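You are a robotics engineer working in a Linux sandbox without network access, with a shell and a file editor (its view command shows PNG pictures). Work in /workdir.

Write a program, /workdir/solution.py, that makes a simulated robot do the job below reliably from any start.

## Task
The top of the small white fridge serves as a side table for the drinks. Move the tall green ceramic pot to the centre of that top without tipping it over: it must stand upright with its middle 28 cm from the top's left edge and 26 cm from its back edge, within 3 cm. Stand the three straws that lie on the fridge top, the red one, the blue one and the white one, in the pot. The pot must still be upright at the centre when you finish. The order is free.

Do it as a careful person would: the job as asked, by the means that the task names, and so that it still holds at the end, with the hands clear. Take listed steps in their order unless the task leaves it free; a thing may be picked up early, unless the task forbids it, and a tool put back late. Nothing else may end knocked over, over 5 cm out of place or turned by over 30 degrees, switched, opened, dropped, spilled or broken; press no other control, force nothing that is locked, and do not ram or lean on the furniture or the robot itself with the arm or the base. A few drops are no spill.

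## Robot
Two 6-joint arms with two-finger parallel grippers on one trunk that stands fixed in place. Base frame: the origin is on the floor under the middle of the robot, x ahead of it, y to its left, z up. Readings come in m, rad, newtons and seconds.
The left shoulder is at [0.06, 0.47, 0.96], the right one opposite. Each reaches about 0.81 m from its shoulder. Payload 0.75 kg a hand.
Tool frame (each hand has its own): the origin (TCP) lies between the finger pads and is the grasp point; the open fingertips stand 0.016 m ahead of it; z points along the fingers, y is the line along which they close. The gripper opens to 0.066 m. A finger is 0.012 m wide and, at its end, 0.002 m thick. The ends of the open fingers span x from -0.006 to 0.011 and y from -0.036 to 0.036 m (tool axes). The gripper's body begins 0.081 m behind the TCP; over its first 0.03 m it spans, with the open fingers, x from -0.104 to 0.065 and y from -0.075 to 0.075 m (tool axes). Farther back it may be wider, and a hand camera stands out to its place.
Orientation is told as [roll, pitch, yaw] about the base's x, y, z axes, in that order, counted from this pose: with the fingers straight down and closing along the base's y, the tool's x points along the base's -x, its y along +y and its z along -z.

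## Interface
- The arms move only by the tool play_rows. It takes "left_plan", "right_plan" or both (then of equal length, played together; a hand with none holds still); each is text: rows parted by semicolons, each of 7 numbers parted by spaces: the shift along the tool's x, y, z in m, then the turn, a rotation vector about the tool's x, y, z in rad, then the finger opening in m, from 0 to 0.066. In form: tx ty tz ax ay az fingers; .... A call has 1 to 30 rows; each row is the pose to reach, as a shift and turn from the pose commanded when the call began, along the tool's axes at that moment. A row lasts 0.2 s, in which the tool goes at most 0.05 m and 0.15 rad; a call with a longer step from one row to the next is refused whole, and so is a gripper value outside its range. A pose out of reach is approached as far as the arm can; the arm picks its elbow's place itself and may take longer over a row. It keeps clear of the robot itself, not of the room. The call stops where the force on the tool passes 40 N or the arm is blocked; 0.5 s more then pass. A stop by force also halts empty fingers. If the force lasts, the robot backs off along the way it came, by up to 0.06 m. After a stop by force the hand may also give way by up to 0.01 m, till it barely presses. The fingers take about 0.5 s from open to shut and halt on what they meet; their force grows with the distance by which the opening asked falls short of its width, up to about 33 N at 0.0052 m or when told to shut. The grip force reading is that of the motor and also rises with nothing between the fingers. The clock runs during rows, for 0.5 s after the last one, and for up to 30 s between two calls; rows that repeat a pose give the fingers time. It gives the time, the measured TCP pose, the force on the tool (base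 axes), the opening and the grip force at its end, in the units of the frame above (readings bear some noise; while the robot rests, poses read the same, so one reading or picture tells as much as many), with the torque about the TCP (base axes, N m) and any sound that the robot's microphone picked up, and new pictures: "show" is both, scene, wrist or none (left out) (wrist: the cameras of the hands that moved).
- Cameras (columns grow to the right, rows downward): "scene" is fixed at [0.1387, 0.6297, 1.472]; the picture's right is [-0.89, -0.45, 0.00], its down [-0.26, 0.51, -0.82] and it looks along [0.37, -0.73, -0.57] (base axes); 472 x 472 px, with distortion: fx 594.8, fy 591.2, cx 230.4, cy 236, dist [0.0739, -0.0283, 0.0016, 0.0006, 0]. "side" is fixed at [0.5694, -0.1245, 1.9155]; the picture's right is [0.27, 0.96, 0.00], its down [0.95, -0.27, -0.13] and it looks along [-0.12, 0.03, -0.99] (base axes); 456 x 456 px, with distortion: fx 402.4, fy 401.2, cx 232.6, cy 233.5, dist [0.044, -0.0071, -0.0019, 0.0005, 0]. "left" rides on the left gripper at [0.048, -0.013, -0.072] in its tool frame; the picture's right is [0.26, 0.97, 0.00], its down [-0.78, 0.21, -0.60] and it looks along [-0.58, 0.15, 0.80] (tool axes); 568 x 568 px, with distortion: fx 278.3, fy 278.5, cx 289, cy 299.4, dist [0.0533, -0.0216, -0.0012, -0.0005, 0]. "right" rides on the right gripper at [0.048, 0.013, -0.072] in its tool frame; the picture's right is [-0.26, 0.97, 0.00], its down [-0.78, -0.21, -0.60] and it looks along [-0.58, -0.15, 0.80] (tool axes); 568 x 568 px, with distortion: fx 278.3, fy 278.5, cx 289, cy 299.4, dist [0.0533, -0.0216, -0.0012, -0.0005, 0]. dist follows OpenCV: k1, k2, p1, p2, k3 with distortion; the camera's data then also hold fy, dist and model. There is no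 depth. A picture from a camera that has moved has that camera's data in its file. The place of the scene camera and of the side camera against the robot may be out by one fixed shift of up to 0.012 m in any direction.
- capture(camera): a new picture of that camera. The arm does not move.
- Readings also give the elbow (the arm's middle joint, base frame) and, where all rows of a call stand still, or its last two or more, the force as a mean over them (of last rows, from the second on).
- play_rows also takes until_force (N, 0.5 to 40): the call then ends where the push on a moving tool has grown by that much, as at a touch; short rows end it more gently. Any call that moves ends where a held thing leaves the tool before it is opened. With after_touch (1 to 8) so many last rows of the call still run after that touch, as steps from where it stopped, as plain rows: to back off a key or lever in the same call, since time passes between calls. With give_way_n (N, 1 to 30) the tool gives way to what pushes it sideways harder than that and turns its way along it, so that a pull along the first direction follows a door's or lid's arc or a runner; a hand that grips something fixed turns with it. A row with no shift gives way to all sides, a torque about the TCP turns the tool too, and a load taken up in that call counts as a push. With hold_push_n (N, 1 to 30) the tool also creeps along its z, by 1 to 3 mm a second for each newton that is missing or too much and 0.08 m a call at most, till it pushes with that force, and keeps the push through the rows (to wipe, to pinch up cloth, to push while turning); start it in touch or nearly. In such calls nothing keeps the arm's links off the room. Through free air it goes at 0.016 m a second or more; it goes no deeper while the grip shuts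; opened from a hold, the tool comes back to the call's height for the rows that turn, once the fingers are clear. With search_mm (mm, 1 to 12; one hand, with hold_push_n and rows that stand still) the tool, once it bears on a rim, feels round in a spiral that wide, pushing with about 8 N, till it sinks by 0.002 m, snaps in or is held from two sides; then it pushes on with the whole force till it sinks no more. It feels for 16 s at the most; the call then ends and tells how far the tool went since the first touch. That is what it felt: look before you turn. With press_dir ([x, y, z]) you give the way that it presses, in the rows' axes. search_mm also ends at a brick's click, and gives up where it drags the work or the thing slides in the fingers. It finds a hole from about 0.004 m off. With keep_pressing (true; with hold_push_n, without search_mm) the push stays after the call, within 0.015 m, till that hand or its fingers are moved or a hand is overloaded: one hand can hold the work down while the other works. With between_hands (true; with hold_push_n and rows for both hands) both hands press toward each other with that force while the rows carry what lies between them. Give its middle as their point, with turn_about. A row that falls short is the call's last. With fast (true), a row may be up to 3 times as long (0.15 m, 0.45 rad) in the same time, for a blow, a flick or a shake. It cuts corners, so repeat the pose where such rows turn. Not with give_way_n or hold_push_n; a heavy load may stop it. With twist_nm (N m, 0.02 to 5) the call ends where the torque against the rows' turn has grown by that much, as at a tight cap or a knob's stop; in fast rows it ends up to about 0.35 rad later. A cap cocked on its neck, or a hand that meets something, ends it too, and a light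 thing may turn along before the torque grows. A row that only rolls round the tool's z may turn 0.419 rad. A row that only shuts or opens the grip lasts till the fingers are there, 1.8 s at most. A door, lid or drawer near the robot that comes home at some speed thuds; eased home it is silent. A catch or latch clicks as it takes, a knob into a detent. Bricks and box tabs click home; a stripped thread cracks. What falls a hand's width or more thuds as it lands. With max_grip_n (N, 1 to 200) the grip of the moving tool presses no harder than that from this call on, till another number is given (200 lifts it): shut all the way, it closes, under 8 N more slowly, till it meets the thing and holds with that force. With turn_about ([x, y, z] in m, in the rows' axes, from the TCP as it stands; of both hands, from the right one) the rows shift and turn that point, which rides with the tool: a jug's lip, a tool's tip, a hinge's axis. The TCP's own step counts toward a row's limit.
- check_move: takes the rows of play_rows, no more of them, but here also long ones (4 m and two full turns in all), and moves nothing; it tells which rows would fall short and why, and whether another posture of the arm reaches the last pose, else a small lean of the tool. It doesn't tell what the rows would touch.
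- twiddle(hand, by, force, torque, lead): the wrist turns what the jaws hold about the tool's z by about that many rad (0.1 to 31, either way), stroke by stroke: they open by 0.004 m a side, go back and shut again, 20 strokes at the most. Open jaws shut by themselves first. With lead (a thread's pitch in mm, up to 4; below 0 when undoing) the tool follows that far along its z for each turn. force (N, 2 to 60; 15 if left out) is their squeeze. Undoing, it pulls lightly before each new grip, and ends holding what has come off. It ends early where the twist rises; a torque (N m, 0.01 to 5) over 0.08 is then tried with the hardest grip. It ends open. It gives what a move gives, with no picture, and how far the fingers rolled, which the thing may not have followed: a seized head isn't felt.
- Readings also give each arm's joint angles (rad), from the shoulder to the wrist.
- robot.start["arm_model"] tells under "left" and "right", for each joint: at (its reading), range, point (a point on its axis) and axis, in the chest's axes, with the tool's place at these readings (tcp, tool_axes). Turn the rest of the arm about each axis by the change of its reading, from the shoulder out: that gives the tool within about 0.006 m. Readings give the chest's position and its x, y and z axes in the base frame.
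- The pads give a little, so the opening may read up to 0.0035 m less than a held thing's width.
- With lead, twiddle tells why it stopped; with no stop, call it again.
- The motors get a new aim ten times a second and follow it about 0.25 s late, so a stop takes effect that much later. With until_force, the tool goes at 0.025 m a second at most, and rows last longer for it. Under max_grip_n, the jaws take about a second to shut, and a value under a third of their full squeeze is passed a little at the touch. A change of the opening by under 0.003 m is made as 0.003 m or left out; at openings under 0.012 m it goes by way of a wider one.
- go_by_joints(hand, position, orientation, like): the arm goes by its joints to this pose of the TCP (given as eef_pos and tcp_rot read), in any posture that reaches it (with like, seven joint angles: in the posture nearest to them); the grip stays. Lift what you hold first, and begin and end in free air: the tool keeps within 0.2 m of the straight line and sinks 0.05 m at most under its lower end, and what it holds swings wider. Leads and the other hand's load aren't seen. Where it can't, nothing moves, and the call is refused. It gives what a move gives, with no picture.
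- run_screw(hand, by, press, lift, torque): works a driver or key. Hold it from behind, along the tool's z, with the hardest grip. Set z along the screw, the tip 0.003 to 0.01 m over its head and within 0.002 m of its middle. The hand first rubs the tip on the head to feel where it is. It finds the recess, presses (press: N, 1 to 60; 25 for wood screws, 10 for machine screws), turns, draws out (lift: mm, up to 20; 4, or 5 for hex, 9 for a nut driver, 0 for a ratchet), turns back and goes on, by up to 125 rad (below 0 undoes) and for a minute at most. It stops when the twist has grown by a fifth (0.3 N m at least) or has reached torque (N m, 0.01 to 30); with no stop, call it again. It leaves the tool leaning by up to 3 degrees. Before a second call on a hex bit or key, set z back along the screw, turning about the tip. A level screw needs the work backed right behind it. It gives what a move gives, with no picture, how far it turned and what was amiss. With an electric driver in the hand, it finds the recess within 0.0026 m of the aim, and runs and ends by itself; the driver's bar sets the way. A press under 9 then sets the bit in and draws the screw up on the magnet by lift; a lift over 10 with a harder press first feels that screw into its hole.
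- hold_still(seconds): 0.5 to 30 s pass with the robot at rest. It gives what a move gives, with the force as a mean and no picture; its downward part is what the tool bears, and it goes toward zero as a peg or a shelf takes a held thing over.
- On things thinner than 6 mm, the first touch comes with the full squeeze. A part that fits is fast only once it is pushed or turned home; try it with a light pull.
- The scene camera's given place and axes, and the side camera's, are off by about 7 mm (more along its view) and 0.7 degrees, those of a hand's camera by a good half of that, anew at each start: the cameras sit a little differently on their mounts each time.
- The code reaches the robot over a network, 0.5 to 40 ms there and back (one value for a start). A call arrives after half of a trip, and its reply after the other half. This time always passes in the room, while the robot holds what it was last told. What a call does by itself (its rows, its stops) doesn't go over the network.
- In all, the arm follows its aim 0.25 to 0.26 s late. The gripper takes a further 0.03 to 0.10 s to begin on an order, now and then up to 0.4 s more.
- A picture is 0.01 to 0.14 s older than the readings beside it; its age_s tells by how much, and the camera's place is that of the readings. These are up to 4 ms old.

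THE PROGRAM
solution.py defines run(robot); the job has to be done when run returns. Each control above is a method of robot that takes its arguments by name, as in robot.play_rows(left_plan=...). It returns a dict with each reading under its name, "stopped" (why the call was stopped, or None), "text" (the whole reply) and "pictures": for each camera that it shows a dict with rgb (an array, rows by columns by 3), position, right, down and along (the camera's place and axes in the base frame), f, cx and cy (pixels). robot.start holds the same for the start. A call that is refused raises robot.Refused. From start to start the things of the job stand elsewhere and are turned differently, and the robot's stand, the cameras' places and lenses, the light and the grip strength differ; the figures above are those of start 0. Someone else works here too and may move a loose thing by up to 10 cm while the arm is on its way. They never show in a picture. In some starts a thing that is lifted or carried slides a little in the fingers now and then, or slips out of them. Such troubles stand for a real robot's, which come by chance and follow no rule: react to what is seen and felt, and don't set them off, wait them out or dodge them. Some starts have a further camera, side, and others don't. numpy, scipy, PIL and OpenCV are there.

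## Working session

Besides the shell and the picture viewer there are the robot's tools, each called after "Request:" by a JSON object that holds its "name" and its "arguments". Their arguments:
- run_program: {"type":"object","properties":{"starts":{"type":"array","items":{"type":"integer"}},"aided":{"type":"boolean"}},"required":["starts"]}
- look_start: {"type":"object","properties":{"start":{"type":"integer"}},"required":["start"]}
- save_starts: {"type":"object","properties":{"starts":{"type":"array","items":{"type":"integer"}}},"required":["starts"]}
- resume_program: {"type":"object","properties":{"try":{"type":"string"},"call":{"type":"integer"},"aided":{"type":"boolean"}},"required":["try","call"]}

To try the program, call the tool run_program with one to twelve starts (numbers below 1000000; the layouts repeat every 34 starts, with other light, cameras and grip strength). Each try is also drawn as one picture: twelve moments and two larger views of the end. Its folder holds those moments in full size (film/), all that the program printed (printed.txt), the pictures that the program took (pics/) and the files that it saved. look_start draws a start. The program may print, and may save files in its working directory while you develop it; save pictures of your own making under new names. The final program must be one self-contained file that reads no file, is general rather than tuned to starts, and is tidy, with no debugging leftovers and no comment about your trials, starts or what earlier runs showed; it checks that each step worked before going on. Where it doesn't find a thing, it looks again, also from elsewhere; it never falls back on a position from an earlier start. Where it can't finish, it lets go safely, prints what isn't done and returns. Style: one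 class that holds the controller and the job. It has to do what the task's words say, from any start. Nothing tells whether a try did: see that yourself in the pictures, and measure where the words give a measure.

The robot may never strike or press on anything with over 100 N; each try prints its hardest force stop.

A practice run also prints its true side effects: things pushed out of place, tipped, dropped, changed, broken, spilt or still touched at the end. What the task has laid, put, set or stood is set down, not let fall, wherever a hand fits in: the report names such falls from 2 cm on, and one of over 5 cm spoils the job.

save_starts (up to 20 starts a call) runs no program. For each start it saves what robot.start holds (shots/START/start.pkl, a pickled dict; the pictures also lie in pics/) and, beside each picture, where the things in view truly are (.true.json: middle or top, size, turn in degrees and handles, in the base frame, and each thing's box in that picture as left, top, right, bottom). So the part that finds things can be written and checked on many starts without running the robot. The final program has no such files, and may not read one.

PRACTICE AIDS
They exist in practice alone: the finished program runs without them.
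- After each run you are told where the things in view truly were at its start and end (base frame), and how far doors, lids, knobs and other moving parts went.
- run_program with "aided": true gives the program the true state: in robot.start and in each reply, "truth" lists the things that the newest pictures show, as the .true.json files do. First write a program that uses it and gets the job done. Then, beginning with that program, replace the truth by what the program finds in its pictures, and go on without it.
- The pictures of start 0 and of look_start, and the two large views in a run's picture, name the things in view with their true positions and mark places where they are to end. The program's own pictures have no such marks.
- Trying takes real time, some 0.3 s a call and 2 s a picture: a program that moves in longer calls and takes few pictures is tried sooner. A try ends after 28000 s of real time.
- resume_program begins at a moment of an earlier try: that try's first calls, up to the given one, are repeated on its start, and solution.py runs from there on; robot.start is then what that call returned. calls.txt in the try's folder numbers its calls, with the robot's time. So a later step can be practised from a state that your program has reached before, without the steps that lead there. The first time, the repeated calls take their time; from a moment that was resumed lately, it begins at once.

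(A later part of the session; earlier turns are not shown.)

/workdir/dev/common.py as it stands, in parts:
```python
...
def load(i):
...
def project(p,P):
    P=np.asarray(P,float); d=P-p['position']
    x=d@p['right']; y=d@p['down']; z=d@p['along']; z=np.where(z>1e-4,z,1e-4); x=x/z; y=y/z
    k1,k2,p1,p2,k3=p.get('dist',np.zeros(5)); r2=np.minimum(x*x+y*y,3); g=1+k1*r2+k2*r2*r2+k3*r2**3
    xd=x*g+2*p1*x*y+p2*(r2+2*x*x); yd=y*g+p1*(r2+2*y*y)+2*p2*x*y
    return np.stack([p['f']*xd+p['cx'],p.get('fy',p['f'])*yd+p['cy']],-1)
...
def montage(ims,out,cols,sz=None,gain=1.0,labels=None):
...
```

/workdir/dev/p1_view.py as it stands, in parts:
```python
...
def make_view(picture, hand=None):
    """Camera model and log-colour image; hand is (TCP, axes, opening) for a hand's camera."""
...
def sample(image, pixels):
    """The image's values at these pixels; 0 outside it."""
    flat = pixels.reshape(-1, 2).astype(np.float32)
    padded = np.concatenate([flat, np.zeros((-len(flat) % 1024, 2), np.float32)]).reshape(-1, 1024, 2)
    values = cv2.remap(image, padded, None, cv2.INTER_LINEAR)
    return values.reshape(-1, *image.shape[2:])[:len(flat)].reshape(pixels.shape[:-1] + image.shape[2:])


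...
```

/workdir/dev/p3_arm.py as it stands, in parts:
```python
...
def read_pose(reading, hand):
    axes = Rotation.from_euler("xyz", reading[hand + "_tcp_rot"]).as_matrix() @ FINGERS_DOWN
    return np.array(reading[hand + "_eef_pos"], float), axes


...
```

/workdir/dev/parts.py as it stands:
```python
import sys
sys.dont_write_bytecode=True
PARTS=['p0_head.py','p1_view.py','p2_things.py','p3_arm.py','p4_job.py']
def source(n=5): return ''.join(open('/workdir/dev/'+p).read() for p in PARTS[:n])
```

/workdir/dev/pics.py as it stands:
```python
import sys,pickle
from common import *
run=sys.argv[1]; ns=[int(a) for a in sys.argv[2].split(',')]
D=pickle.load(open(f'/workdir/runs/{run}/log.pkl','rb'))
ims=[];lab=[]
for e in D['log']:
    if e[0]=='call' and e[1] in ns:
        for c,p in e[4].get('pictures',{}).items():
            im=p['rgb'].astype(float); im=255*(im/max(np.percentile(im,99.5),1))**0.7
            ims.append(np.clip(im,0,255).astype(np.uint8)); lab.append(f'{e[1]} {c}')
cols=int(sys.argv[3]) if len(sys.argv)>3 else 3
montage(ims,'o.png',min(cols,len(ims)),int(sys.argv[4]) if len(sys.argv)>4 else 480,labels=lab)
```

```bash
cd /workdir/dev; grep -v register ../runs/019_start5/trace.txt | cut -c1-190 | sed -n 1,75p
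```

```text
  #1 swing l n=1 p=[0.2971,0.5786,1.1447] err=[-2.9 -1.4  7.7] 1.5deg F=[-0.8, 2.0, -9.6] g=0.066
  #2 swing r n=1 p=[0.4618,-0.2517,1.1713] err=[-0.7  0.9 -0.4] 0.7deg F=[-19.5, -9.2, -18.2] g=0.066
  #3 find_rim () -> None (0.1s)
  #4 find_rim () -> [0.5862,0.1111,0.9423] (0.2s)
  #5 find_rim () -> [0.5888,0.1089,0.9421] (0.2s)
  #5 find_pot pot [0.5875,0.11,0.942] top [0.5982,-0.066,0.847,0.0004]
#5 t=6 move_pot ()
  #7 swing l n=2 p=[0.5733,0.158,1.0181] err=[  3.8  -0.  -11.5] 1.1deg F=[-6.1, 3.6, 0.1] g=0.0451
  #8 find_rim () -> [0.588,0.1227,0.9473] (0.1s)
  #10 line l n=2 p=[0.5892,0.1574,0.9797] err=[-0.4  0.5 -0.4] 0.2deg F=[6.8, -3.6, 7.1] g=0.0451
  #11 find_rim () -> [0.5883,0.1232,0.948] (0.1s)
  #12 line l n=1 p=[0.6028,0.15,0.9429] err=[-0.7  1.5 -1.4] 0.5deg F=[-22.9, 13.3, -3.4] g=0.0451
  #15 line l n=2 p=[0.6046,0.1486,0.9609] err=[ 0.7  0.2 -0.8] 0.2deg F=[-21.7, 12.9, -7.0] g=0.0035
  #20 line l n=5 p=[0.4806,0.027,0.9582] err=[-0.6  0.2 -3.5] 0.6deg F=[13.5, -14.3, -1.3] g=0.0035
  #21 line l n=1 p=[0.4819,0.0258,0.9552] err=[ 0.7 -1.   0.5] 0.3deg F=[19.7, -20.7, 1.8] g=0.0035
  #30 touch_down l n=10 p=[0.482,0.0263,0.9442] F=[16.9, -18.1, 5.9] g=0.0035/32.6 arg=(([0.4812,0.0268,0.9437],),0.0020)
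  #32 line l n=1 p=[0.4628,0.056,1.037] err=[2.2 3.1 0.5] 1.3deg F=[-1.4, 0.7, -9.2] g=0.0306
  #32 let_go l n=2 p=[0.4628,0.056,1.037] F=[-1.4, 0.7, -9.2] g=0.0306/0.0 arg=()
  #34 swing l n=2 p=[0.2956,0.5747,1.144] err=[-4.4 -5.3  7. ] 2.3deg F=[11.2, 3.9, 8.3] g=0.066
  #35 find_rim () -> [0.457,-0.0039,0.9442] (0.2s)
  #36 find_rim () -> [0.4556,-0.0023,0.9424] (0.1s)
  #36 find_pot pot [0.4563,-0.0031,0.942] top [0.5982,-0.066,0.847,0.0004]
#36 t=48 move_pot ()
  #37 swing r n=1 p=[0.3976,-0.0274,1.0232] err=[1.1 0.6 0.1] 0.4deg F=[3.2, 3.4, 7.6] g=0.0451
  #38 find_rim () -> [0.4561,-0.0001,0.9466] (0.0s)
  #39 line r n=1 p=[0.4178,0.0011,0.9803] err=[-0.2  0.6  2.2] 0.9deg F=[-11.7, -14.8, -1.9] g=0.0451
  #40 find_rim () -> [0.4534,-0.0566,0.9035] (0.1s)
PRINT Trouble: the pot isn't where it was
#40 t=53 recover (right)
  #42 line r n=1 p=[0.3875,-0.0304,1.066] err=[-1.3  1.9 -0.7] 0.3deg F=[0.4, -0.3, -10.6] g=0.0451
  #42 let_go r n=2 p=[0.3875,-0.0304,1.066] F=[0.4, -0.3, -10.6] g=0.0451/0.0 arg=()
#42 t=57 recover (left)
  #43 swing l n=1 p=[0.2967,0.579,1.1418] err=[-3.3 -1.   4.8] 1.0deg F=[-8.2, -4.5, -11.6] g=0.066
  #44 swing r n=1 p=[0.4603,-0.2514,1.1753] err=[-2.2  1.2  3.6] 0.9deg F=[-2.4, -0.6, -11.4] g=0.066
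  #45 find_rim () -> [0.4107,-0.073,0.9454] (0.2s)
  #46 find_rim () -> [0.4089,-0.0719,0.9425] (0.2s)
  #46 find_pot pot [0.4098,-0.0725,0.942] top [0.5982,-0.066,0.847,0.0004]
#46 t=60 move_pot ()
  #47 swing r n=1 p=[0.3507,-0.0977,1.0248] err=[ 1.1 -1.5  1.7] 0.5deg F=[10.4, 13.5, 3.1] g=0.0451
  #48 find_rim () -> [0.4093,-0.0696,0.9463] (0.0s)
  #49 line r n=1 p=[0.3694,-0.0693,0.9771] err=[-1.9 -0.9 -0.6] 0.3deg F=[-9.7, -12.5, -1.2] g=0.0451
  #50 find_rim () -> [0.4076,-0.0703,0.9456] (0.1s)
  #51 line r n=1 p=[0.3829,-0.0511,0.9445] err=[-1.3  1.1  0.6] 0.2deg F=[-9.8, -13.5, -0.1] g=0.0451
  #54 line r n=2 p=[0.3839,-0.05,0.9648] err=[ 0.1 -0.9  0.8] 0.5deg F=[-0.1, -0.8, -13.2] g=0.0048
   STOP 57 stopped in row 2 (right hand): the force on the tool passed its limit at 40 N (the readings are from after the stop); the commanded pose is now the measured one | t: 79.4 left_eef
PRINT Trouble: the right arm was stopped: stopped in row 2 (right hand): the force on the tool passed its limit at 40 N (the readings are from after the stop); the commanded pose is now the 
#57 t=79 recover (right)
  #58 line r n=1 p=[0.5769,-0.0364,0.954] err=[ 0.8  0.6 -3. ] 0.4deg F=[13.6, 12.7, 3.9] g=0.0048
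  #64 touch_down r n=7 p=[0.5777,-0.0342,0.9474] F=[18.7, 15.3, 9.4] g=0.0051/32.7 arg=(([0.5761,-0.037,0.946],),0.0020)
  #66 line r n=1 p=[0.5423,-0.0639,1.0382] err=[ 0.6 -1.7  4.8] 0.6deg F=[24.2, 18.9, 5.3] g=0.0299
  #66 let_go r n=2 p=[0.5423,-0.0639,1.0382] F=[24.2, 18.9, 5.3] g=0.0299/0.1 arg=()
#66 t=89 recover (left)
  #67 swing r n=1 p=[0.46,-0.2574,1.1737] err=[-2.5 -4.8  2. ] 0.6deg F=[14.0, 7.7, 7.4] g=0.066
  #68 find_rim () -> [0.5672,-0.0829,0.9417] (0.2s)
  #69 find_rim () -> [0.5925,-0.0553,0.9423] (0.2s)
  #70 find_rim () -> [0.5945,-0.0557,0.9423] (0.1s)
  #70 find_pot pot [0.5935,-0.0555,0.942] top [0.5982,-0.066,0.847,0.0004]
#70 t=91 stand_straw (white)
#70 t=91 find_straw (white)
  #71 find_lying (white) -> [[0.4972,-0.2905,0.85],[0.6942,-0.2905,0.85]] (2.3s)
#71 t=91 pick_straw (right,white,[[0.4972,-0.2905,0.85],[0.6942,-0.2905,0.85]],(0.0400,0.1745,0.0000))
  #73 swing r n=2 p=[0.5234,-0.2835,0.9826] err=[ 5.8  7.  20.3] 3.7deg F=[1.6, 1.2, 6.5] g=0.066
  #74 find_lying (white) -> [[0.4971,-0.2867,0.85],[0.6941,-0.2832,0.85]] (0.1s)
  #75 line r n=1 p=[0.5347,-0.2866,0.898] err=[-0.2 -0.6 -0.8] 0.2deg F=[2.0, 0.9, 5.3] g=0.0451
  #76 find_lying (white) -> [[0.4946,-0.2867,0.85],[0.6916,-0.2833,0.85]] (0.1s)
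  #77 line r n=1 p=[0.533,-0.2868,0.8879] err=[ 0.6 -0.7  1.1] 0.2deg F=[4.5, 1.2, 6.4] g=0.0299
  #78 line r n=1 p=[0.5323,-0.2858,0.875] err=[-0.1  0.3  0.2] 0.2deg F=[5.0, 1.0, 6.2] g=0.0299
  #85 touch_down r n=8 p=[0.5322,-0.2853,0.8664] F=[3.1, 0.9, 12.7] g=0.0297/0.1 arg=(([0.5324,-0.2861,0.8638],),0.0010)
  #86 find_lying (white) -> [[0.4926,-0.289,0.85],[0.6896,-0.289,0.85]] (0.1s)
  #120 pinch r n=34 p=[0.5335,-0.2826,0.8666] F=[10.0, 4.7, 1.9] g=0.0055/1.2 arg=()
  #121 line r n=1 p=[0.5177,-0.2854,0.9537] err=[ -2.8  -2.2 -11.7] 1.8deg F=[-1.6, -0.7, -10.6] g=0.0055
  #122 find_upright (white) -> ([0.5349,-0.2833,0.9394],[0.5799,-0.2846,0.9379],[0.5869,-0.2848,0.9376]) (0.0s)
  #122 sees_held white -> True
#122 t=148 aim_straw (right,white,1.0097,0.0000)
  #124 swing r n=2 p=[0.5842,-0.0656,1.1243] err=[-1.9  1.7  1.3] 0.6deg F=[-17.5, -10.8, -1.8] g=0.0055
```

```bash
cd /workdir/dev; grep -v register ../runs/019_start12/trace.txt | grep -E "white|PRINT|pinch" | cut -c1-170 | sed -n 8,60p; python3 -B pics.py 019_start12 31,34,36,49 4 400
```

```text
PRINT Trouble: the white straw isn't where it was
  #88 pinch r n=14 p=[0.5043,-0.2524,0.8661] F=[-1.7, -1.4, -1.9] g=0.0054/1.3 arg=()
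  #149 pinch r n=12 p=[0.5046,-0.3255,0.8662] F=[-1.5, 0.3, -0.1] g=0.0054/0.8 arg=()
#178 t=284 stand_straw (white)
#178 t=284 find_straw (white)
  #180 find_lying (white) -> [[0.4977,-0.3894,0.854],[0.6947,-0.3894,0.854]] (2.4s)
#180 t=286 pick_straw (right,white,[[0.4977,-0.3894,0.854],[0.6947,-0.3894,0.854]],(0.0400,0.1745,0.0000))
  #183 find_lying (white) -> [[0.4159,-0.4347,0.854],[0.6129,-0.4382,0.854]] (0.1s)
  #185 find_lying (white) -> [[0.3969,-0.4323,0.854],[0.5938,-0.4392,0.854]] (0.1s)
  #199 find_lying (white) -> [[0.395,-0.4303,0.854],[0.5919,-0.4372,0.854]] (0.1s)
PRINT Trouble: the fingers find no hold on the straw
#366 t=468 stand_straw (white)
#366 t=468 find_straw (white)
  #367 find_lying (white) -> [[0.4977,-0.3894,0.854],[0.6947,-0.3894,0.854]] (2.5s)
#367 t=468 pick_straw (right,white,[[0.4977,-0.3894,0.854],[0.6947,-0.3894,0.854]],(0.0400,0.1745,0.0000))
  #370 find_lying (white) -> [[0.4151,-0.4331,0.854],[0.612,-0.4399,0.854]] (0.1s)
  #372 find_lying (white) -> [[0.3959,-0.4384,0.854],[0.5928,-0.4453,0.854]] (0.1s)
  #385 find_lying (white) -> None (0.1s)
PRINT Trouble: the white straw isn't where it was
#391 t=502 stand_straw (white)
#391 t=502 find_straw (white)
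  #392 find_lying (white) -> [[0.4962,-0.3894,0.854],[0.6932,-0.3894,0.854]] (2.1s)
#392 t=502 pick_straw (right,white,[[0.4962,-0.3894,0.854],[0.6932,-0.3894,0.854]],(0.0400,0.1745,0.0000))
  #395 find_lying (white) -> [[0.4136,-0.4331,0.854],[0.6105,-0.4399,0.854]] (0.1s)
  #397 find_lying (white) -> [[0.3961,-0.4325,0.854],[0.593,-0.4393,0.854]] (0.1s)
  #411 find_lying (white) -> [[0.3942,-0.4304,0.854],[0.591,-0.4373,0.854]] (0.0s)
PRINT Trouble: the fingers find no hold on the straw
PRINT Not done: the white straw isn't in the pot
PRINT calls 577 t 675.7
```

View /workdir/dev/o.png

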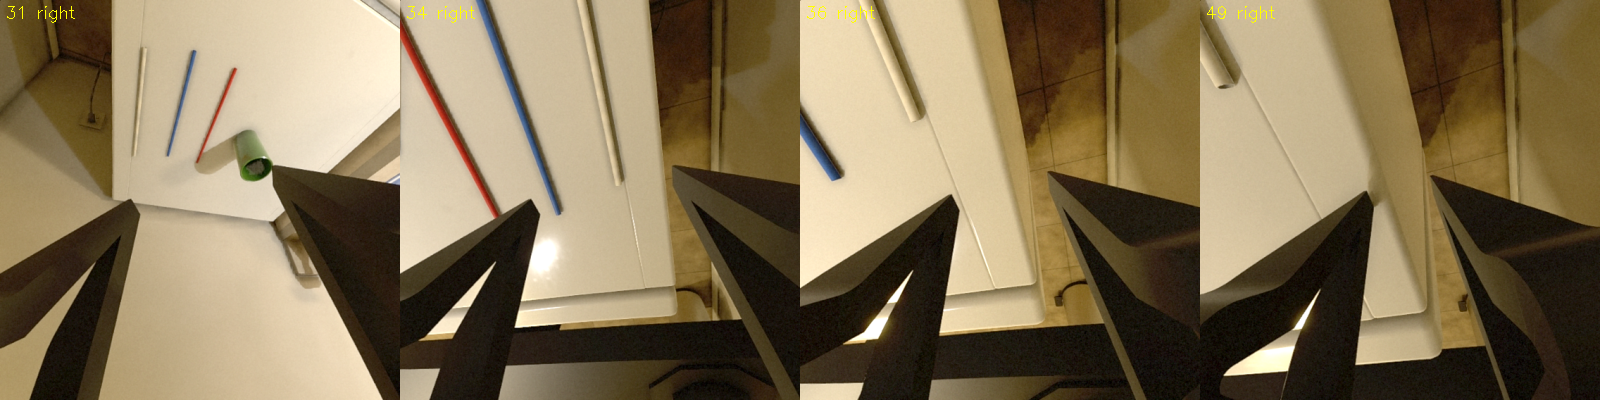

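Request:
{"name": "run_program", "arguments": {"starts": [6,7,8,10,11,13,14,15]}}

```text
start 6: the program ran to its end; ended at 483 s after 361 calls; force stops 0; side effects: none; picture: runs/020_start6/film.png
truly, at the start (base frame, m): straw cup middle [0.453, 0.053, 0.898], turned 126.0 degrees; fridge top top [0.6, -0.06, 0.85], turned -90.0 degrees; straw middle [0.578, -0.15, 0.853], turned -90.0 degrees; straw middle [0.578, -0.22, 0.853], turned -90.0 degrees; straw middle [0.598, -0.29, 0.853], turned -90.0 degrees; dish brush middle [0.38, 0.41, 0.93], turned -85.0 degrees
truly, at the end (base frame, m): straw cup middle [0.6, -0.06, 0.898], turned 96.0 degrees; fridge top top [0.6, -0.06, 0.85], turned -90.0 degrees; straw middle [0.61, -0.037, 0.945], turned 141.0 degrees; straw cup top [0.6, -0.06, 0.859], turned 96.0 degrees; straw middle [0.604, -0.035, 0.946], turned 162.0 degrees; straw middle [0.598, -0.29, 0.853], turned -90.0 degrees; sponge middle [0.402, 0.571, 0.926]; dish brush middle [0.38, 0.41, 0.93], turned -85.0 degrees; dish cloth middle [0.572, 0.438, 0.911], its own corners [[0.445, 0.556, 0.913], [0.452, 0.319, 0.911], [0.692, 0.325, 0.911], [0.684, 0.562, 0.911]], 100% lying open
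truly, parts that move: spray bottle trigger turns from 0 (shut) to 20 (open) degrees: -0 at the start, -0 to -0 on the way, -0 at the end
Trouble: the pot isn't where it was
Trouble: the white straw isn't where it was
Trouble: the white straw isn't where it was
Trouble: the white straw isn't where it was
Trouble: the white straw isn't where it was
Not done: the white straw isn't in the pot
calls 361 t 482.2

start 7: the program ran to its end; ended at 360 s after 242 calls; force stops 0; side effects: none; picture: runs/020_start7/film.png
truly, at the start (base frame, m): straw cup middle [0.548, 0.079, 0.898], turned -150.0 degrees; fridge top top [0.6, -0.06, 0.85], turned -90.0 degrees; straw middle [0.578, -0.15, 0.853], turned -90.0 degrees; straw cup top [0.548, 0.079, 0.859], turned -150.0 degrees; straw middle [0.578, -0.22, 0.853], turned -90.0 degrees; straw middle [0.598, -0.29, 0.853], turned -90.0 degrees; sponge middle [0.402, 0.571, 0.926]; dish brush middle [0.38, 0.41, 0.93], turned -85.0 degrees; dish cloth middle [0.572, 0.438, 0.911], its own corners [[0.444, 0.556, 0.913], [0.452, 0.319, 0.911], [0.692, 0.325, 0.911], [0.684, 0.562, 0.911]], 100% lying open
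truly, at the end (base frame, m): straw cup middle [0.614, -0.067, 0.898], turned -171.0 degrees; fridge top top [0.6, -0.06, 0.85], turned -90.0 degrees; straw middle [0.628, -0.045, 0.945], turned 161.0 degrees; straw cup top [0.614, -0.067, 0.859], turned -171.0 degrees; straw middle [0.622, -0.042, 0.946], turned 167.0 degrees; straw middle [0.598, -0.29, 0.853], turned -90.0 degrees; sponge middle [0.402, 0.571, 0.926]; dish brush middle [0.38, 0.41, 0.93], turned -85.0 degrees; dish cloth middle [0.572, 0.438, 0.911], its own corners [[0.444, 0.556, 0.913], [0.452, 0.319, 0.911], [0.692, 0.325, 0.911], [0.684, 0.562, 0.911]], 100% lying open
truly, parts that move: spray bottle trigger turns from 0 (shut) to 20 (open) degrees: -0 at the start, -0 to -0 on the way, -0 at the end
Trouble: the white straw isn't where it was
Trouble: the white straw isn't where it was
Trouble: the white straw isn't where it was
Trouble: the white straw isn't where it was
Not done: the white straw isn't in the pot
calls 242 t 359.8

start 8: the program ran to its end; ended at 498 s after 394 calls; force stops 0; side effects: none; picture: runs/020_start8/film.png
truly, at the start (base frame, m): straw cup middle [0.516, 0.101, 0.898], turned -106.0 degrees; fridge top top [0.6, -0.06, 0.85], turned -90.0 degrees; straw middle [0.578, -0.15, 0.853], turned -90.0 degrees; straw middle [0.578, -0.22, 0.853], turned -90.0 degrees; straw middle [0.598, -0.29, 0.853], turned -90.0 degrees; sponge middle [0.402, 0.571, 0.926]; dish brush middle [0.38, 0.41, 0.93], turned -85.0 degrees; dish cloth middle [0.572, 0.438, 0.911], its own corners [[0.444, 0.556, 0.913], [0.452, 0.319, 0.911], [0.692, 0.325, 0.911], [0.684, 0.562, 0.911]], 100% lying open
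truly, at the end (base frame, m): straw cup middle [0.593, -0.058, 0.898], turned -152.0 degrees; fridge top top [0.6, -0.06, 0.85], turned -90.0 degrees; straw middle [0.602, -0.035, 0.946], turned -150.0 degrees; straw cup top [0.593, -0.058, 0.859], turned -152.0 degrees; straw middle [0.612, -0.041, 0.946], turned 139.0 degrees; straw middle [0.607, -0.037, 0.945], turned 146.0 degrees; sponge middle [0.402, 0.571, 0.926]; dish brush middle [0.38, 0.41, 0.93], turned -85.0 degrees; dish cloth middle [0.572, 0.438, 0.911], its own corners [[0.444, 0.556, 0.913], [0.452, 0.319, 0.911], [0.692, 0.325, 0.911], [0.684, 0.562, 0.911]], 100% lying open
truly, parts that move: spray bottle trigger turns from 0 (shut) to 20 (open) degrees: -0 at the start, -0 to -0 on the way, -0 at the end
Done.
calls 394 t 497.2

start 10: the program ran to its end; ended at 106 s after 92 calls; force stops 0; side effects: none; picture: runs/020_start10/film.png
truly, at the start (base frame, m): straw cup middle [0.531, 0.03, 0.898], turned -101.0 degrees; fridge top top [0.6, -0.06, 0.85], turned -90.0 degrees; straw middle [0.578, -0.15, 0.853], turned -90.0 degrees; straw cup top [0.531, 0.03, 0.859], turned -101.0 degrees; straw middle [0.578, -0.22, 0.853], turned -90.0 degrees; straw middle [0.598, -0.29, 0.853], turned -90.0 degrees; sponge middle [0.402, 0.571, 0.926]; dish brush middle [0.38, 0.41, 0.93], turned -85.0 degrees; dish cloth middle [0.572, 0.438, 0.911], its own corners [[0.445, 0.556, 0.913], [0.452, 0.319, 0.911], [0.692, 0.325, 0.911], [0.684, 0.562, 0.911]], 100% lying open
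truly, at the end (base frame, m): straw cup middle [0.598, -0.057, 0.898], turned -114.0 degrees; fridge top top [0.6, -0.06, 0.85], turned -90.0 degrees; straw middle [0.578, -0.15, 0.853], turned -90.0 degrees; straw cup top [0.598, -0.057, 0.859], turned -114.0 degrees; straw middle [0.578, -0.22, 0.853], turned -90.0 degrees; straw middle [0.598, -0.296, 0.852], turned -95.0 degrees; dish brush middle [0.38, 0.41, 0.93], turned -85.0 degrees; spray bottle middle [0.77, 0.34, 1.045], turned -80.0 degrees; spray bottle trigger middle [0.764, 0.376, 1.135], turned to -0.0 degrees (shut 0.0, open 20.0); dish cloth middle [0.572, 0.438, 0.911], its own corners [[0.445, 0.556, 0.913], [0.452, 0.319, 0.911], [0.692, 0.325, 0.911], [0.684, 0.562, 0.911]], 100% lying open
truly, parts that move: spray bottle trigger turns from 0 (shut) to 20 (open) degrees: -0 at the start, -0 to -0 on the way, -0 at the end
Trouble: the white straw isn't seen hanging from the hand
Traceback (most recent call last):
  File "solution.py", line 1024, in run
    self.stand_straw(part)
    ~~~~~~~~~~~~~~~~^^^^^^
  File "solution.py", line 1088, in g
    out = f(self, *a, **k)
  File "solution.py", line 988, in stand_straw
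    self.aim_straw(arm, colour, azimuth, aside)
    ~~~~~~~~~~~~~~^^^^^^^^^^^^^^^^^^^^^^^^^^^^^
  File "solution.py", line 1088, in g
    out = f(self, *a, **k)
  File "solution.py", line 971, in aim_straw
    raise RuntimeError(f"the {colour} straw isn't seen hanging from the hand")
RuntimeError: the white straw isn't seen hanging from the hand

During handling of the above exception, another exception occurred:

Traceback (most recent call last):
  File "solution.py", line 1107, in run
    _plain_run(rec)
    ~~~~~~~~~~^^^^^
  File "solution.py", line 1043, in run
    Job(robot).run()
    ~~~~~~~~~~~~~~^^
  File "solution.py", line 1032, in run
    self.recover(arm)
    ~~~~~~~~~~~~^^^^^
  File "solution.py", line 1088, in g
    out = f(self, *a, **k)
  File "solution.py", line 1003, in recover
    elif arm.load in COLOURS and self.sees_held(arm, arm.load):
                                 ~~~~~~~~~~~~~~^^^^^^^^^^^^^^^
  File "solution.py", line 1088, in g
    out = f(self, *a, **k)
  File "solution.py", line 808, in sees_held
    return find_upright(self.look(arm.name), self.top, colour, start, end, (0.004, 0.008)) is not None
           ~~~~~~~~~~~~^^^^^^^^^^^^^^^^^^^^^^^^^^^^^^^^^^^^^^^^^^^^^^^^^^^^^^^^^^^^^^^^^^^
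  File "solution.py", line 1076, in g
    t = _tm.process_time(); out = f(*a, **k)
                                  ~^^^^^^^^^
  File "solution.py", line 418, in find_upright
    strip = cv2.blur(sample(straw_image(view, top, colour), pixels), (1, 3))
                            ~~~~~~~~~~~^^^^^^^^^^^^^^^^^^^
  File "solution.py", line 336, in straw_image
    colours = balanced(view, top)
  File "solution.py", line 274, in balanced
    colours = sample(view.log, pixels[visible(view, pixels)])
  File "solution.py", line 146, in sample
    values = cv2.remap(image, padded, None, cv2.INTER_LINEAR)
cv2.error: OpenCV(4.12.0) /io/opencv/modules/imgproc/src/imgwarp.cpp:1703: error: (-215:Assertion failed) !_map1.empty() in function 'remap'

calls 92 t 105.8

start 11: the program ran to its end; ended at 455 s after 352 calls; force stops 0; side effects: none; picture: runs/020_start11/film.png
truly, at the start (base frame, m): straw cup middle [0.427, -0.058, 0.898], turned -110.0 degrees; fridge top top [0.6, -0.06, 0.85], turned -90.0 degrees; straw middle [0.578, -0.15, 0.853], turned -90.0 degrees; straw cup top [0.427, -0.058, 0.859], turned -110.0 degrees; straw middle [0.578, -0.22, 0.853], turned -90.0 degrees; straw middle [0.598, -0.29, 0.853], turned -90.0 degrees; dish brush middle [0.38, 0.41, 0.93], turned -85.0 degrees
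truly, at the end (base frame, m): straw cup middle [0.597, -0.067, 0.898], turned -147.0 degrees; fridge top top [0.6, -0.06, 0.85], turned -90.0 degrees; straw middle [0.604, -0.043, 0.946], turned 160.0 degrees; straw cup top [0.597, -0.067, 0.859], turned -147.0 degrees; straw middle [0.618, -0.053, 0.946], turned 164.0 degrees; straw middle [0.61, -0.046, 0.945], turned -150.0 degrees; dish brush middle [0.38, 0.41, 0.93], turned -85.0 degrees; dish cloth middle [0.572, 0.438, 0.911], its own corners [[0.445, 0.556, 0.913], [0.452, 0.319, 0.911], [0.692, 0.325, 0.911], [0.684, 0.562, 0.911]], 100% lying open
Done.
calls 352 t 454.4

start 13: the program ran to its end; ended at 485 s after 378 calls; force stops 0; side effects: none; picture: runs/020_start13/film.png
truly, at the start (base frame, m): straw cup middle [0.487, 0.084, 0.898], turned 26.0 degrees; fridge top top [0.6, -0.06, 0.85], turned -90.0 degrees; straw middle [0.578, -0.15, 0.853], turned -90.0 degrees; straw cup top [0.487, 0.084, 0.859], turned 26.0 degrees; straw middle [0.578, -0.22, 0.853], turned -90.0 degrees; straw middle [0.598, -0.29, 0.853], turned -90.0 degrees; dish brush middle [0.38, 0.41, 0.93], turned -85.0 degrees; dish cloth middle [0.572, 0.438, 0.911], its own corners [[0.445, 0.556, 0.913], [0.452, 0.319, 0.911], [0.692, 0.325, 0.911], [0.684, 0.562, 0.911]], 100% lying open
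truly, at the end (base frame, m): straw cup middle [0.601, -0.061, 0.898], turned 1.0 degrees; fridge top top [0.6, -0.06, 0.85], turned -90.0 degrees; straw middle [0.611, -0.038, 0.945], turned 150.0 degrees; straw cup top [0.601, -0.061, 0.859], turned 1.0 degrees; straw middle [0.621, -0.045, 0.947], turned 111.0 degrees; straw middle [0.616, -0.041, 0.945], turned 145.0 degrees; dish brush middle [0.38, 0.41, 0.93], turned -85.0 degrees; dish cloth middle [0.572, 0.438, 0.911], its own corners [[0.445, 0.556, 0.913], [0.452, 0.319, 0.911], [0.692, 0.325, 0.911], [0.684, 0.562, 0.911]], 100% lying open
truly, parts that move: spray bottle trigger turns from 0 (shut) to 20 (open) degrees: -0 at the start, -0 to -0 on the way, -0 at the end
Trouble: the pot isn't where it was
Done.
calls 378 t 484.3

start 14: the program ran to its end; ended at 570 s after 432 calls; force stops 0; side effects: none; picture: runs/020_start14/film.png
truly, at the start (base frame, m): straw cup middle [0.526, 0.142, 0.898], turned 136.0 degrees; fridge top top [0.6, -0.06, 0.85], turned -90.0 degrees; straw middle [0.578, -0.15, 0.853], turned -90.0 degrees; straw cup top [0.526, 0.142, 0.859], turned 136.0 degrees; straw middle [0.578, -0.22, 0.853], turned -90.0 degrees; straw middle [0.598, -0.29, 0.853], turned -90.0 degrees; sponge middle [0.402, 0.571, 0.926]; dish brush middle [0.38, 0.41, 0.93], turned -85.0 degrees; dish cloth middle [0.572, 0.438, 0.911], its own corners [[0.444, 0.556, 0.913], [0.452, 0.319, 0.911], [0.692, 0.325, 0.911], [0.684, 0.562, 0.911]], 100% lying open
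truly, at the end (base frame, m): straw cup middle [0.607, -0.062, 0.898], turned 89.0 degrees; fridge top top [0.6, -0.06, 0.85], turned -90.0 degrees; straw middle [0.613, -0.037, 0.946], turned -177.0 degrees; straw cup top [0.607, -0.062, 0.859], turned 89.0 degrees; straw middle [0.627, -0.045, 0.946], turned 168.0 degrees; straw middle [0.619, -0.039, 0.945], turned 151.0 degrees; sponge middle [0.402, 0.571, 0.926]; dish brush middle [0.38, 0.41, 0.93], turned -85.0 degrees; dish cloth middle [0.572, 0.438, 0.911], its own corners [[0.444, 0.556, 0.913], [0.452, 0.319, 0.911], [0.692, 0.325, 0.911], [0.684, 0.562, 0.911]], 100% lying open
truly, parts that move: spray bottle trigger turns from 0 (shut) to 20 (open) degrees: -0 at the start, -0 to -0 on the way, -0 at the end
Trouble: the fingers find no hold on the straw
Done.
calls 432 t 569.2

start 15: the program ran to its end; ended at 555 s after 436 calls; force stops 0; side effects: none; picture: runs/020_start15/film.png
truly, at the start (base frame, m): straw cup middle [0.511, 0.234, 0.898], turned -174.0 degrees; fridge top top [0.6, -0.01, 0.85], turned -90.0 degrees; straw middle [0.578, -0.1, 0.853], turned -90.0 degrees; straw cup top [0.511, 0.234, 0.859], turned -174.0 degrees; straw middle [0.578, -0.17, 0.853], turned -90.0 degrees; straw middle [0.598, -0.24, 0.853], turned -90.0 degrees; sponge middle [0.402, 0.621, 0.926]; dish brush middle [0.38, 0.46, 0.93], turned -85.0 degrees; dish cloth middle [0.572, 0.488, 0.911], its own corners [[0.445, 0.606, 0.913], [0.452, 0.369, 0.911], [0.692, 0.375, 0.911], [0.684, 0.612, 0.911]], 100% lying open
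truly, at the end (base frame, m): straw cup middle [0.607, -0.003, 0.898], turned 145.0 degrees; fridge top top [0.6, -0.01, 0.85], turned -90.0 degrees; straw middle [0.617, 0.02, 0.945], turned 160.0 degrees; straw cup top [0.607, -0.003, 0.859], turned 145.0 degrees; straw middle [0.611, 0.022, 0.946], turned -174.0 degrees; straw middle [0.598, -0.24, 0.853], turned -90.0 degrees; sponge middle [0.402, 0.621, 0.926]; dish brush middle [0.38, 0.46, 0.93], turned -85.0 degrees; dish cloth middle [0.572, 0.488, 0.911], its own corners [[0.445, 0.606, 0.913], [0.452, 0.369, 0.911], [0.692, 0.375, 0.911], [0.684, 0.612, 0.911]], 100% lying open
truly, parts that move: spray bottle trigger turns from 0 (shut) to 20 (open) degrees: -0 at the start, -0 to -0 on the way, -0 at the end
Trouble: the fingers find no hold on the straw
Trouble: the white straw isn't where it was
Trouble: the white straw isn't where it was
Trouble: the white straw isn't where it was
Not done: the white straw isn't in the pot
calls 436 t 555.0
```

```bash
cd /workdir/dev; cat > ds.py <<'E'
import pickle,glob,sys,numpy as np,cv2,os
from parts import source
G={}; exec(source(),G); globals().update({k:v for k,v in G.items() if not k.startswith('__')})
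from common import montage
def calls(run,name):
    D=pickle.load(open(f'/workdir/runs/{run}/log.pkl','rb')); reading=D['start']; pic=None
    for e in D['log']:
        if e[0]=='call':
            if e[2]=='capture': cam=e[3]['camera']; pic=e[4]['pictures'][cam]
            elif 't' in e[4]: reading=e[4]
        elif e[0]=='fn' and e[2]==name and pic is not None:
            v=make_view(pic,(*read_pose(reading,cam),reading[cam+'_grip_width']) if cam in('left','right') else None)
            v.position,v.axes=e[3][:2]; v.rgb=pic['rgb']; v.cam=cam; v.tcp=read_pose(reading,cam) if v.on_hand else None
            yield e[1],v,e[3][2],e[3][3],e[4]
def runs(pat): return [os.path.basename(d) for p in pat.split(',') for d in sorted(glob.glob('/workdir/runs/'+p+'*')) if os.path.exists(d+'/log.pkl')]
def show(v): 
    im=v.rgb.astype(float); return np.clip(255*(im/max(np.percentile(im,99.5),1))**0.7,0,255).astype(np.uint8)
E
cat > w1.py <<'E'
from ds import *
ims=[];lab=[]
for r in runs('019,020'):
    k=0
    for n,v,a,kw,out in calls(r,'find_lying'):
        if a[1]!='white' or len(a)<4: continue
        k+=1
        if k>(3 if r[-2:] in('t5','t8') else 1): break
        top=a[0]; c=np.array([.598,round((top[1]+.06)/.05)*.05-.29,.853])
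        X,Y=np.meshgrid(np.arange(-.15,.06,.0005),np.arange(-.055,.055,.0005),indexing='ij')
        px=project(v,c+np.stack([X,Y,0*X],-1)); im=sample(v.rgb,px).astype(float)
        im=np.clip(200*(im/np.median(im[im.sum(-1)>30],0))**1.5,0,255).astype(np.uint8)
        if out is not None:
            for p in out: cv2.circle(im,(int((p[1]-c[1]+.055)/.0005),int(np.clip((p[0]-c[0]+.15)/.0005,3,416))),3,(255,0,0),-1)
        ims.append(im); lab.append(r[9:]+' '+str(n))
montage(ims,'o.png',8,labels=lab)
E
python3 -B w1.py
```

```text
(no output)
```

View /workdir/dev/o.png

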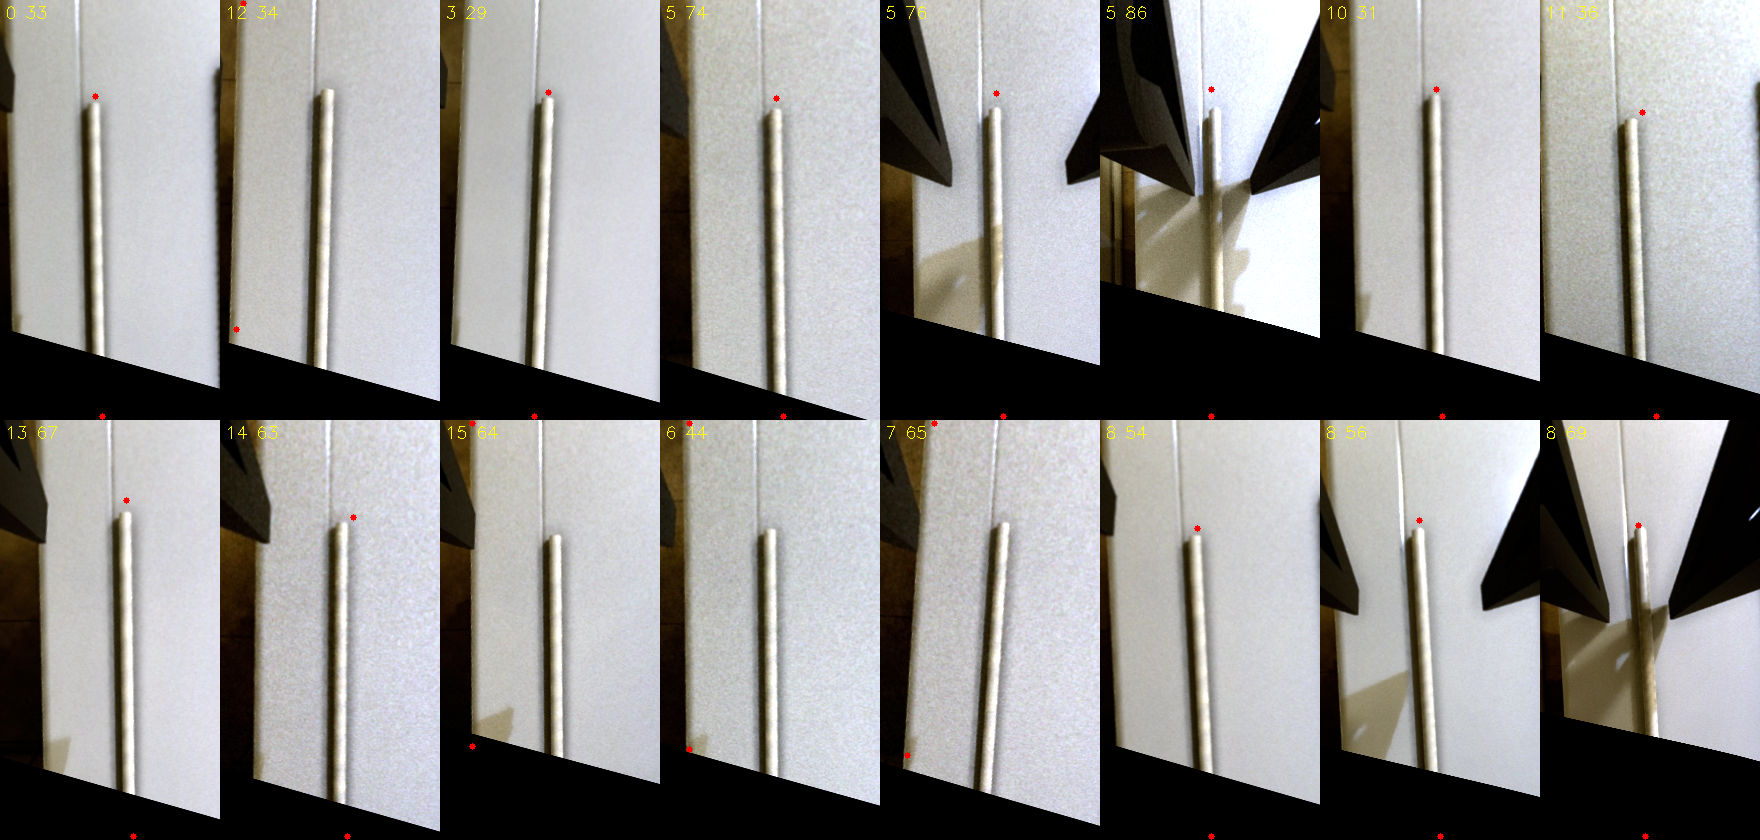

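```bash
cd /workdir/dev; cat > w2.py <<'E'
from ds import *
rows=[]
for r in runs('019,020'):
    k=0
    for n,v,a,kw,out in calls(r,'find_lying'):
        if a[1]!='white': continue
        k+=1
        if k>2: break
        top=a[0]; c=np.array([.598,round((top[1]+.06)/.05)*.05-.29,.853])
        best=None
        for ang in np.radians(np.arange(-5,5,.5)):
            X,Y=np.meshgrid(np.arange(-.075,0,.001),np.arange(-.03,.03,.0005),indexing='ij')
            px=project(v,c+np.stack([X,Y+ang*(X+.04),0*X],-1)); p=sample(v.log,px).mean(0); g=p.mean(1)
            s=np.abs(np.diff(g))[20:-20].sum()
            if best is None or s>best[0]: best=(s,p,g)
        s,p,g=best; i=30+np.argmin(g[30:-30]); i=i+np.argmax(g[i:i+16]); idx=np.clip(i+np.arange(-24,19,3),0,len(g)-1)
        rows.append('%-3s %d '%(r[9:],k)+' '.join('%4d'%(100*x) for x in g[idx]-g[min(i+24,len(g)-1)])+'  | '+' '.join('%3d'%(100*x) for x in ((p[:,0]-p[:,2])[idx]-(p[:,0]-p[:,2])[min(i+24,len(g)-1)])[2:13]))
print('      '+' '.join('%4.1f'%x for x in np.arange(-24,19,3)/2)); print('\n'.join(sorted(rows,key=lambda s:s[4])))
E
python3 -B w2.py
```

```text
      -12.0 -10.5 -9.0 -7.5 -6.0 -4.5 -3.0 -1.5  0.0  1.5  3.0  4.5  6.0  7.5  9.0
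0   1   -8  -12  -23  -50  -78  -63  -25    0    5   -4  -15  -14  -10   -6   -2  |   3  14  34  29  12   4   2   2   3   1   0
12  1   -6  -10  -19  -44  -72  -68  -32   -2    9    1  -15  -14  -10   -6   -2  |   2  12  30  32  16   6   2   2   3   1   0
3   1   -6  -10  -19  -46  -74  -66  -28    0    9    0  -16  -15  -10   -6   -2  |   1  11  28  28  13   4   1   2   3   1   0
5   1   -6  -11  -22  -44  -65  -57  -26   -2    6   -2  -13  -14  -10   -5   -3  |   2  11  23  24  12   5   2   2   2   0   0
10  1   -7  -10  -17  -37  -66  -65  -32   -4    6    0  -12  -15  -11   -7   -3  |   1   8  24  28  14   6   2   2   3   2   1
11  1   -7  -12  -24  -56  -85  -72  -30    0    9   -2  -18  -15  -10   -6   -2  |   4  21  47  43  19   6   1   3   4   1   0
13  1   -5   -9  -16  -34  -63  -67  -34   -3    8    2  -14  -16  -11   -7   -3  |   2   7  23  30  17   7   3   2   3   1   0
14  1   -7  -11  -22  -47  -74  -67  -32   -4    6    0  -13  -15  -11   -7   -3  |   4  14  33  35  18   7   2   3   4   2   1
15  1   -6   -9  -16  -38  -70  -72  -38   -4    8    0  -14  -14  -10   -7   -3  |   2  11  32  38  20   6   1   1   3   1   0
6   1   -7  -12  -24  -50  -74  -60  -23    1    8   -3  -15  -15  -10   -6   -2  |   3  15  31  28  13   5   2   3   3   1   0
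7   1   -6  -10  -18  -42  -77  -74  -34   -2    8    0  -16  -16  -11   -6   -3  |   2  11  31  35  17   6   2   2   3   1   0
8   1   -7  -11  -20  -43  -73  -70  -33   -4    6    0  -12  -15  -11   -7   -4  |   2  11  31  34  17   6   2   2   3   2   0
0   2   -7  -14  -25  -74 -137  -97  -33   -2   10   -3  -22  -13   -6   -2    0  |   0  18  68  46  16   6   3   2   2   0   0
12  2  -10  -23  -45 -113 -127  -63  -21    1   10   -9  -21  -13   -6   -2    0  |   2  49  71  31  13   6   3   3   0   0   0
3   2   -8  -20  -32  -99 -125  -68  -20    3   11  -12  -21  -13   -6   -2    0  |   1  33  57  29  11   5   2   3   1   0   0
5   2   -8  -19  -34  -85 -110  -66  -22    2   10   -8  -19  -12   -5   -2    0  |   0  24  49  30  13   6   3   3   1   0   0
10  2   -8  -15  -27  -77 -134  -77  -22    2   10  -13  -20  -11   -5   -1    0  |   0  20  67  34  12   5   2   3   1   0   0
11  2  -16  -29  -69 -138 -138  -55  -16    3    9  -19  -22  -12   -5   -2    0  |  16  76  86  30  12   5   2   4   1   0   0
13  2   -8  -17  -29  -82 -129  -84  -27    0   10   -5  -23  -14   -7   -2    0  |   0  23  64  40  14   6   3   2   1   0   0
14  2   -7  -16  -31  -78 -132  -92  -31   -1   10   -3  -21  -14   -7   -2    0  |   1  22  77  51  17   7   3   2   1   0   0
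15  2   -6  -16  -29 -104 -139  -76  -20    4   12  -16  -21  -11   -3    0    0  |   0  42  78  40  14   5   3   4   0   0   0
6   2   -7  -14  -28  -72 -124  -88  -27    0   11   -3  -23  -14   -6   -1    0  |   0  16  59  43  16   7   4   3   1   0   0
7   2   -7  -16  -28  -77 -132  -91  -28    0   10   -8  -22  -13   -6   -2    0  |   0  21  67  46  16   6   3   4   2   0   0
8   2   -8  -17  -30  -81 -137  -87  -27    0   10   -3  -23  -14   -6   -2    0  |   0  22  75  44  16   6   3   2   2   0   0
```

```bash
cd /workdir/dev; grep -v register ../runs/020_start10/trace.txt | cut -c1-190 | sed -n '/pick_straw/,$p' | head -40; cat > gp.py <<'E'
import pickle,sys,numpy as np
L=pickle.load(open('/workdir/runs/%s/log.pkl'%sys.argv[1],'rb'))['log']; a,b=int(sys.argv[2]),int(sys.argv[3]); t=0; out=[]
for e in L:
    if e[0]=='call' and 't' in e[4]:
        if a<=e[1]<=b and 'right_plan' in e[3]:
            r=e[4]; ask=float(e[3]['right_plan'].split()[-1])*1e3
            out.append('%s%.1f>%.1f/%.1f(%.1f z%.1f)'%('#%d '%e[1] if ask>13 else '',ask,r['right_grip_width']*1e3,r['right_grasp_force'],r['t']-t,r['right_eef_pos'][2]*1e3-860))
        t=e[4]['t']
print(' '.join(out))
E
python3 gp.py 020_start10 40 86
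```

```text
#28 t=32 pick_straw (right,white,[[0.4987,-0.2877,0.856],[0.6957,-0.2877,0.856]],(0.0400,0.1745,0.0000))
  #30 swing r n=2 p=[0.517,-0.285,0.9676] err=[-2.1  2.7 -0.7] 0.3deg F=[5.9, 3.6, 6.9] g=0.0657
  #31 find_lying (white) -> [[0.4927,-0.287,0.856],[0.6896,-0.2836,0.856]] (0.1s)
  #32 line r n=1 p=[0.5299,-0.2863,0.9053] err=[-0.5  0.   0.4] 0.2deg F=[5.5, 1.6, 6.1] g=0.0447
  #33 find_lying (white) -> [[0.4962,-0.2898,0.856],[0.6932,-0.2898,0.856]] (0.0s)
  #34 line r n=1 p=[0.5334,-0.2892,0.8926] err=[-0.5  0.6 -0.3] 0.7deg F=[2.2, 2.0, 5.9] g=0.0297
  #35 line r n=1 p=[0.5341,-0.2898,0.8821] err=[ 0.2 -0.   1.2] 0.3deg F=[2.9, 2.7, 6.9] g=0.0297
  #48 touch_down r n=14 p=[0.5352,-0.2901,0.8661] F=[3.7, 1.0, 12.5] g=0.0294/0.1 arg=(([0.5339,-0.2898,0.8699],),0.0010)
  #49 find_lying (white) -> [[0.4998,-0.2917,0.856],[0.6963,-0.3054,0.856]] (0.0s)
  #50 line r n=1 p=[0.5361,-0.291,0.8851] err=[ 0.9 -0.9 -4. ] 0.6deg F=[-1.7, -1.6, -9.6] g=0.0297
  #51 line r n=1 p=[0.5375,-0.2943,0.8941] err=[ 0.1 -0.   1.2] 0.4deg F=[-1.7, -1.0, -9.1] g=0.0297
  #52 line r n=1 p=[0.5368,-0.2935,0.8808] err=[-0.6  0.8 -0.1] 0.4deg F=[4.1, 1.9, 6.5] g=0.0297
  #62 touch_down r n=11 p=[0.5362,-0.2936,0.8662] F=[5.1, 1.7, 11.0] g=0.0294/0.0 arg=(([0.5374,-0.2943,0.8699],),0.0010)
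  #63 find_lying (white) -> [[0.4961,-0.2945,0.856],[0.693,-0.3014,0.856]] (0.0s)
  #79 pinch r n=16 p=[0.5363,-0.2908,0.8658] F=[0.9, 1.8, 7.1] g=0.0057/1.6 arg=()
  #80 line r n=1 p=[0.5237,-0.2938,0.9669] err=[-0.3 -3.4  2.2] 0.3deg F=[-1.7, 0.1, -9.8] g=0.0051
  #81 find_upright (white) -> ([0.5407,-0.299,0.9529],[0.5856,-0.3027,0.9528],[0.5905,-0.3031,0.9528]) (0.0s)
  #81 sees_held white -> True
#81 t=83 aim_straw (right,white,1.0101,0.0000)
  #83 swing r n=2 p=[0.5838,-0.0664,1.1309] err=[-0.6  1.4  0.8] 0.3deg F=[-12.4, -8.5, 0.6] g=0.0051
  #84 line r n=1 p=[0.5861,-0.0692,1.1299] err=[ 1.7 -1.4 -0.2] 0.7deg F=[-15.6, -8.3, -2.1] g=0.0051
  #86 swing l n=2 p=[0.5562,0.13,1.0927] err=[  1.8  -2.4 -11.1] 1.5deg F=[-19.6, 8.8, -5.7] g=0.066
  #87 find_rim () -> [0.5907,-0.0517,0.9506] (0.0s)
  #87 find_upright (white) -> ([0.6172,-0.0511,1.1026],[0.6257,-0.0479,0.9726],[0.6254,-0.048,0.9766]) (0.0s)
  #88 swing l n=1 p=[0.4125,0.0026,1.0816] err=[  3.1  -3.2 -22.2] 2.5deg F=[9.2, -21.5, 4.8] g=0.066
  #89 find_rim () -> [0.5882,-0.0568,0.9503] (0.0s)
  #89 find_upright (white) -> None (0.0s)
  #90 swing l n=1 p=[0.4617,0.0863,1.1116] err=[-3.3 -2.2  7.8] 1.0deg F=[13.1, -14.4, 4.4] g=0.066
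  #91 find_rim () -> [0.5893,-0.0549,0.9506] (0.0s)
  #91 find_upright (white) -> None (0.0s)
  #91 sight white prior ([0.5931,-0.0578,1.1028],[0.5919,-0.0573,0.9728]) -> None
PRINT Trouble: the white straw isn't seen hanging from the hand
#91 t=106 recover (right)
PRINT calls 92 t 105.8
#40 30.0>29.7/0.1(0.7 z11.4) #41 30.0>29.7/0.0(0.8 z8.8) #42 30.0>29.7/0.1(0.7 z8.5) #43 30.0>29.7/0.0(0.7 z7.6) #44 30.0>29.7/0.0(0.7 z7.3) #45 30.0>29.7/0.0(0.7 z6.3) #46 30.0>29.4/0.1(0.7 z6.1) #47 30.0>29.4/0.1(0.7 z6.1) #48 30.0>29.4/0.1(0.8 z6.1) #50 30.0>29.7/0.1(0.9 z25.1) #51 30.0>29.7/0.0(1.2 z34.1) #52 30.0>29.7/0.2(1.1 z20.8) #53 30.0>29.7/0.1(0.7 z17.9) #54 30.0>29.7/0.1(0.7 z14.9) #55 30.0>29.7/0.0(0.7 z10.6) #56 30.0>29.7/0.1(0.7 z10.3) #57 30.0>29.7/0.1(0.8 z9.2) #58 30.0>29.7/0.1(0.7 z8.0) #59 30.0>29.7/0.0(0.7 z6.4) #60 30.0>29.4/0.1(0.7 z6.3) #61 30.0>29.4/0.1(0.7 z6.3) #62 30.0>29.4/0.0(0.7 z6.2) #64 14.0>14.4/0.3(1.0 z6.0) 10.7>11.1/1.8(1.3 z5.8) #66 14.0>14.1/0.1(0.7 z5.5) 8.9>8.4/1.2(0.9 z5.8) #68 14.0>12.9/0.0(0.9 z5.7) 7.3>8.7/1.5(0.9 z5.8) #70 14.0>13.2/0.1(0.9 z5.5) 7.3>7.2/1.2(0.9 z5.9) #72 14.0>13.5/0.0(1.0 z5.5) 6.6>6.9/0.1(0.7 z5.6) #74 14.0>13.2/0.2(0.7 z5.7) 6.4>7.2/1.6(0.9 z5.7) #76 14.0>13.5/0.1(0.9 z5.6) 6.4>6.3/0.0(1.5 z5.7) #78 14.0>13.5/0.1(0.7 z5.6) 6.1>5.7/1.6(0.7 z5.8) 6.1>5.1/0.1(2.3 z106.9) 6.1>5.1/0.0(5.0 z309.4) 6.1>5.1/0.0(2.7 z270.9) 6.1>5.1/0.1(0.7 z269.9)
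```

```bash
cd /workdir/dev; python3 -B pics.py 020_start10 49,63,81,87 4 450
```

```text
(no output)
```

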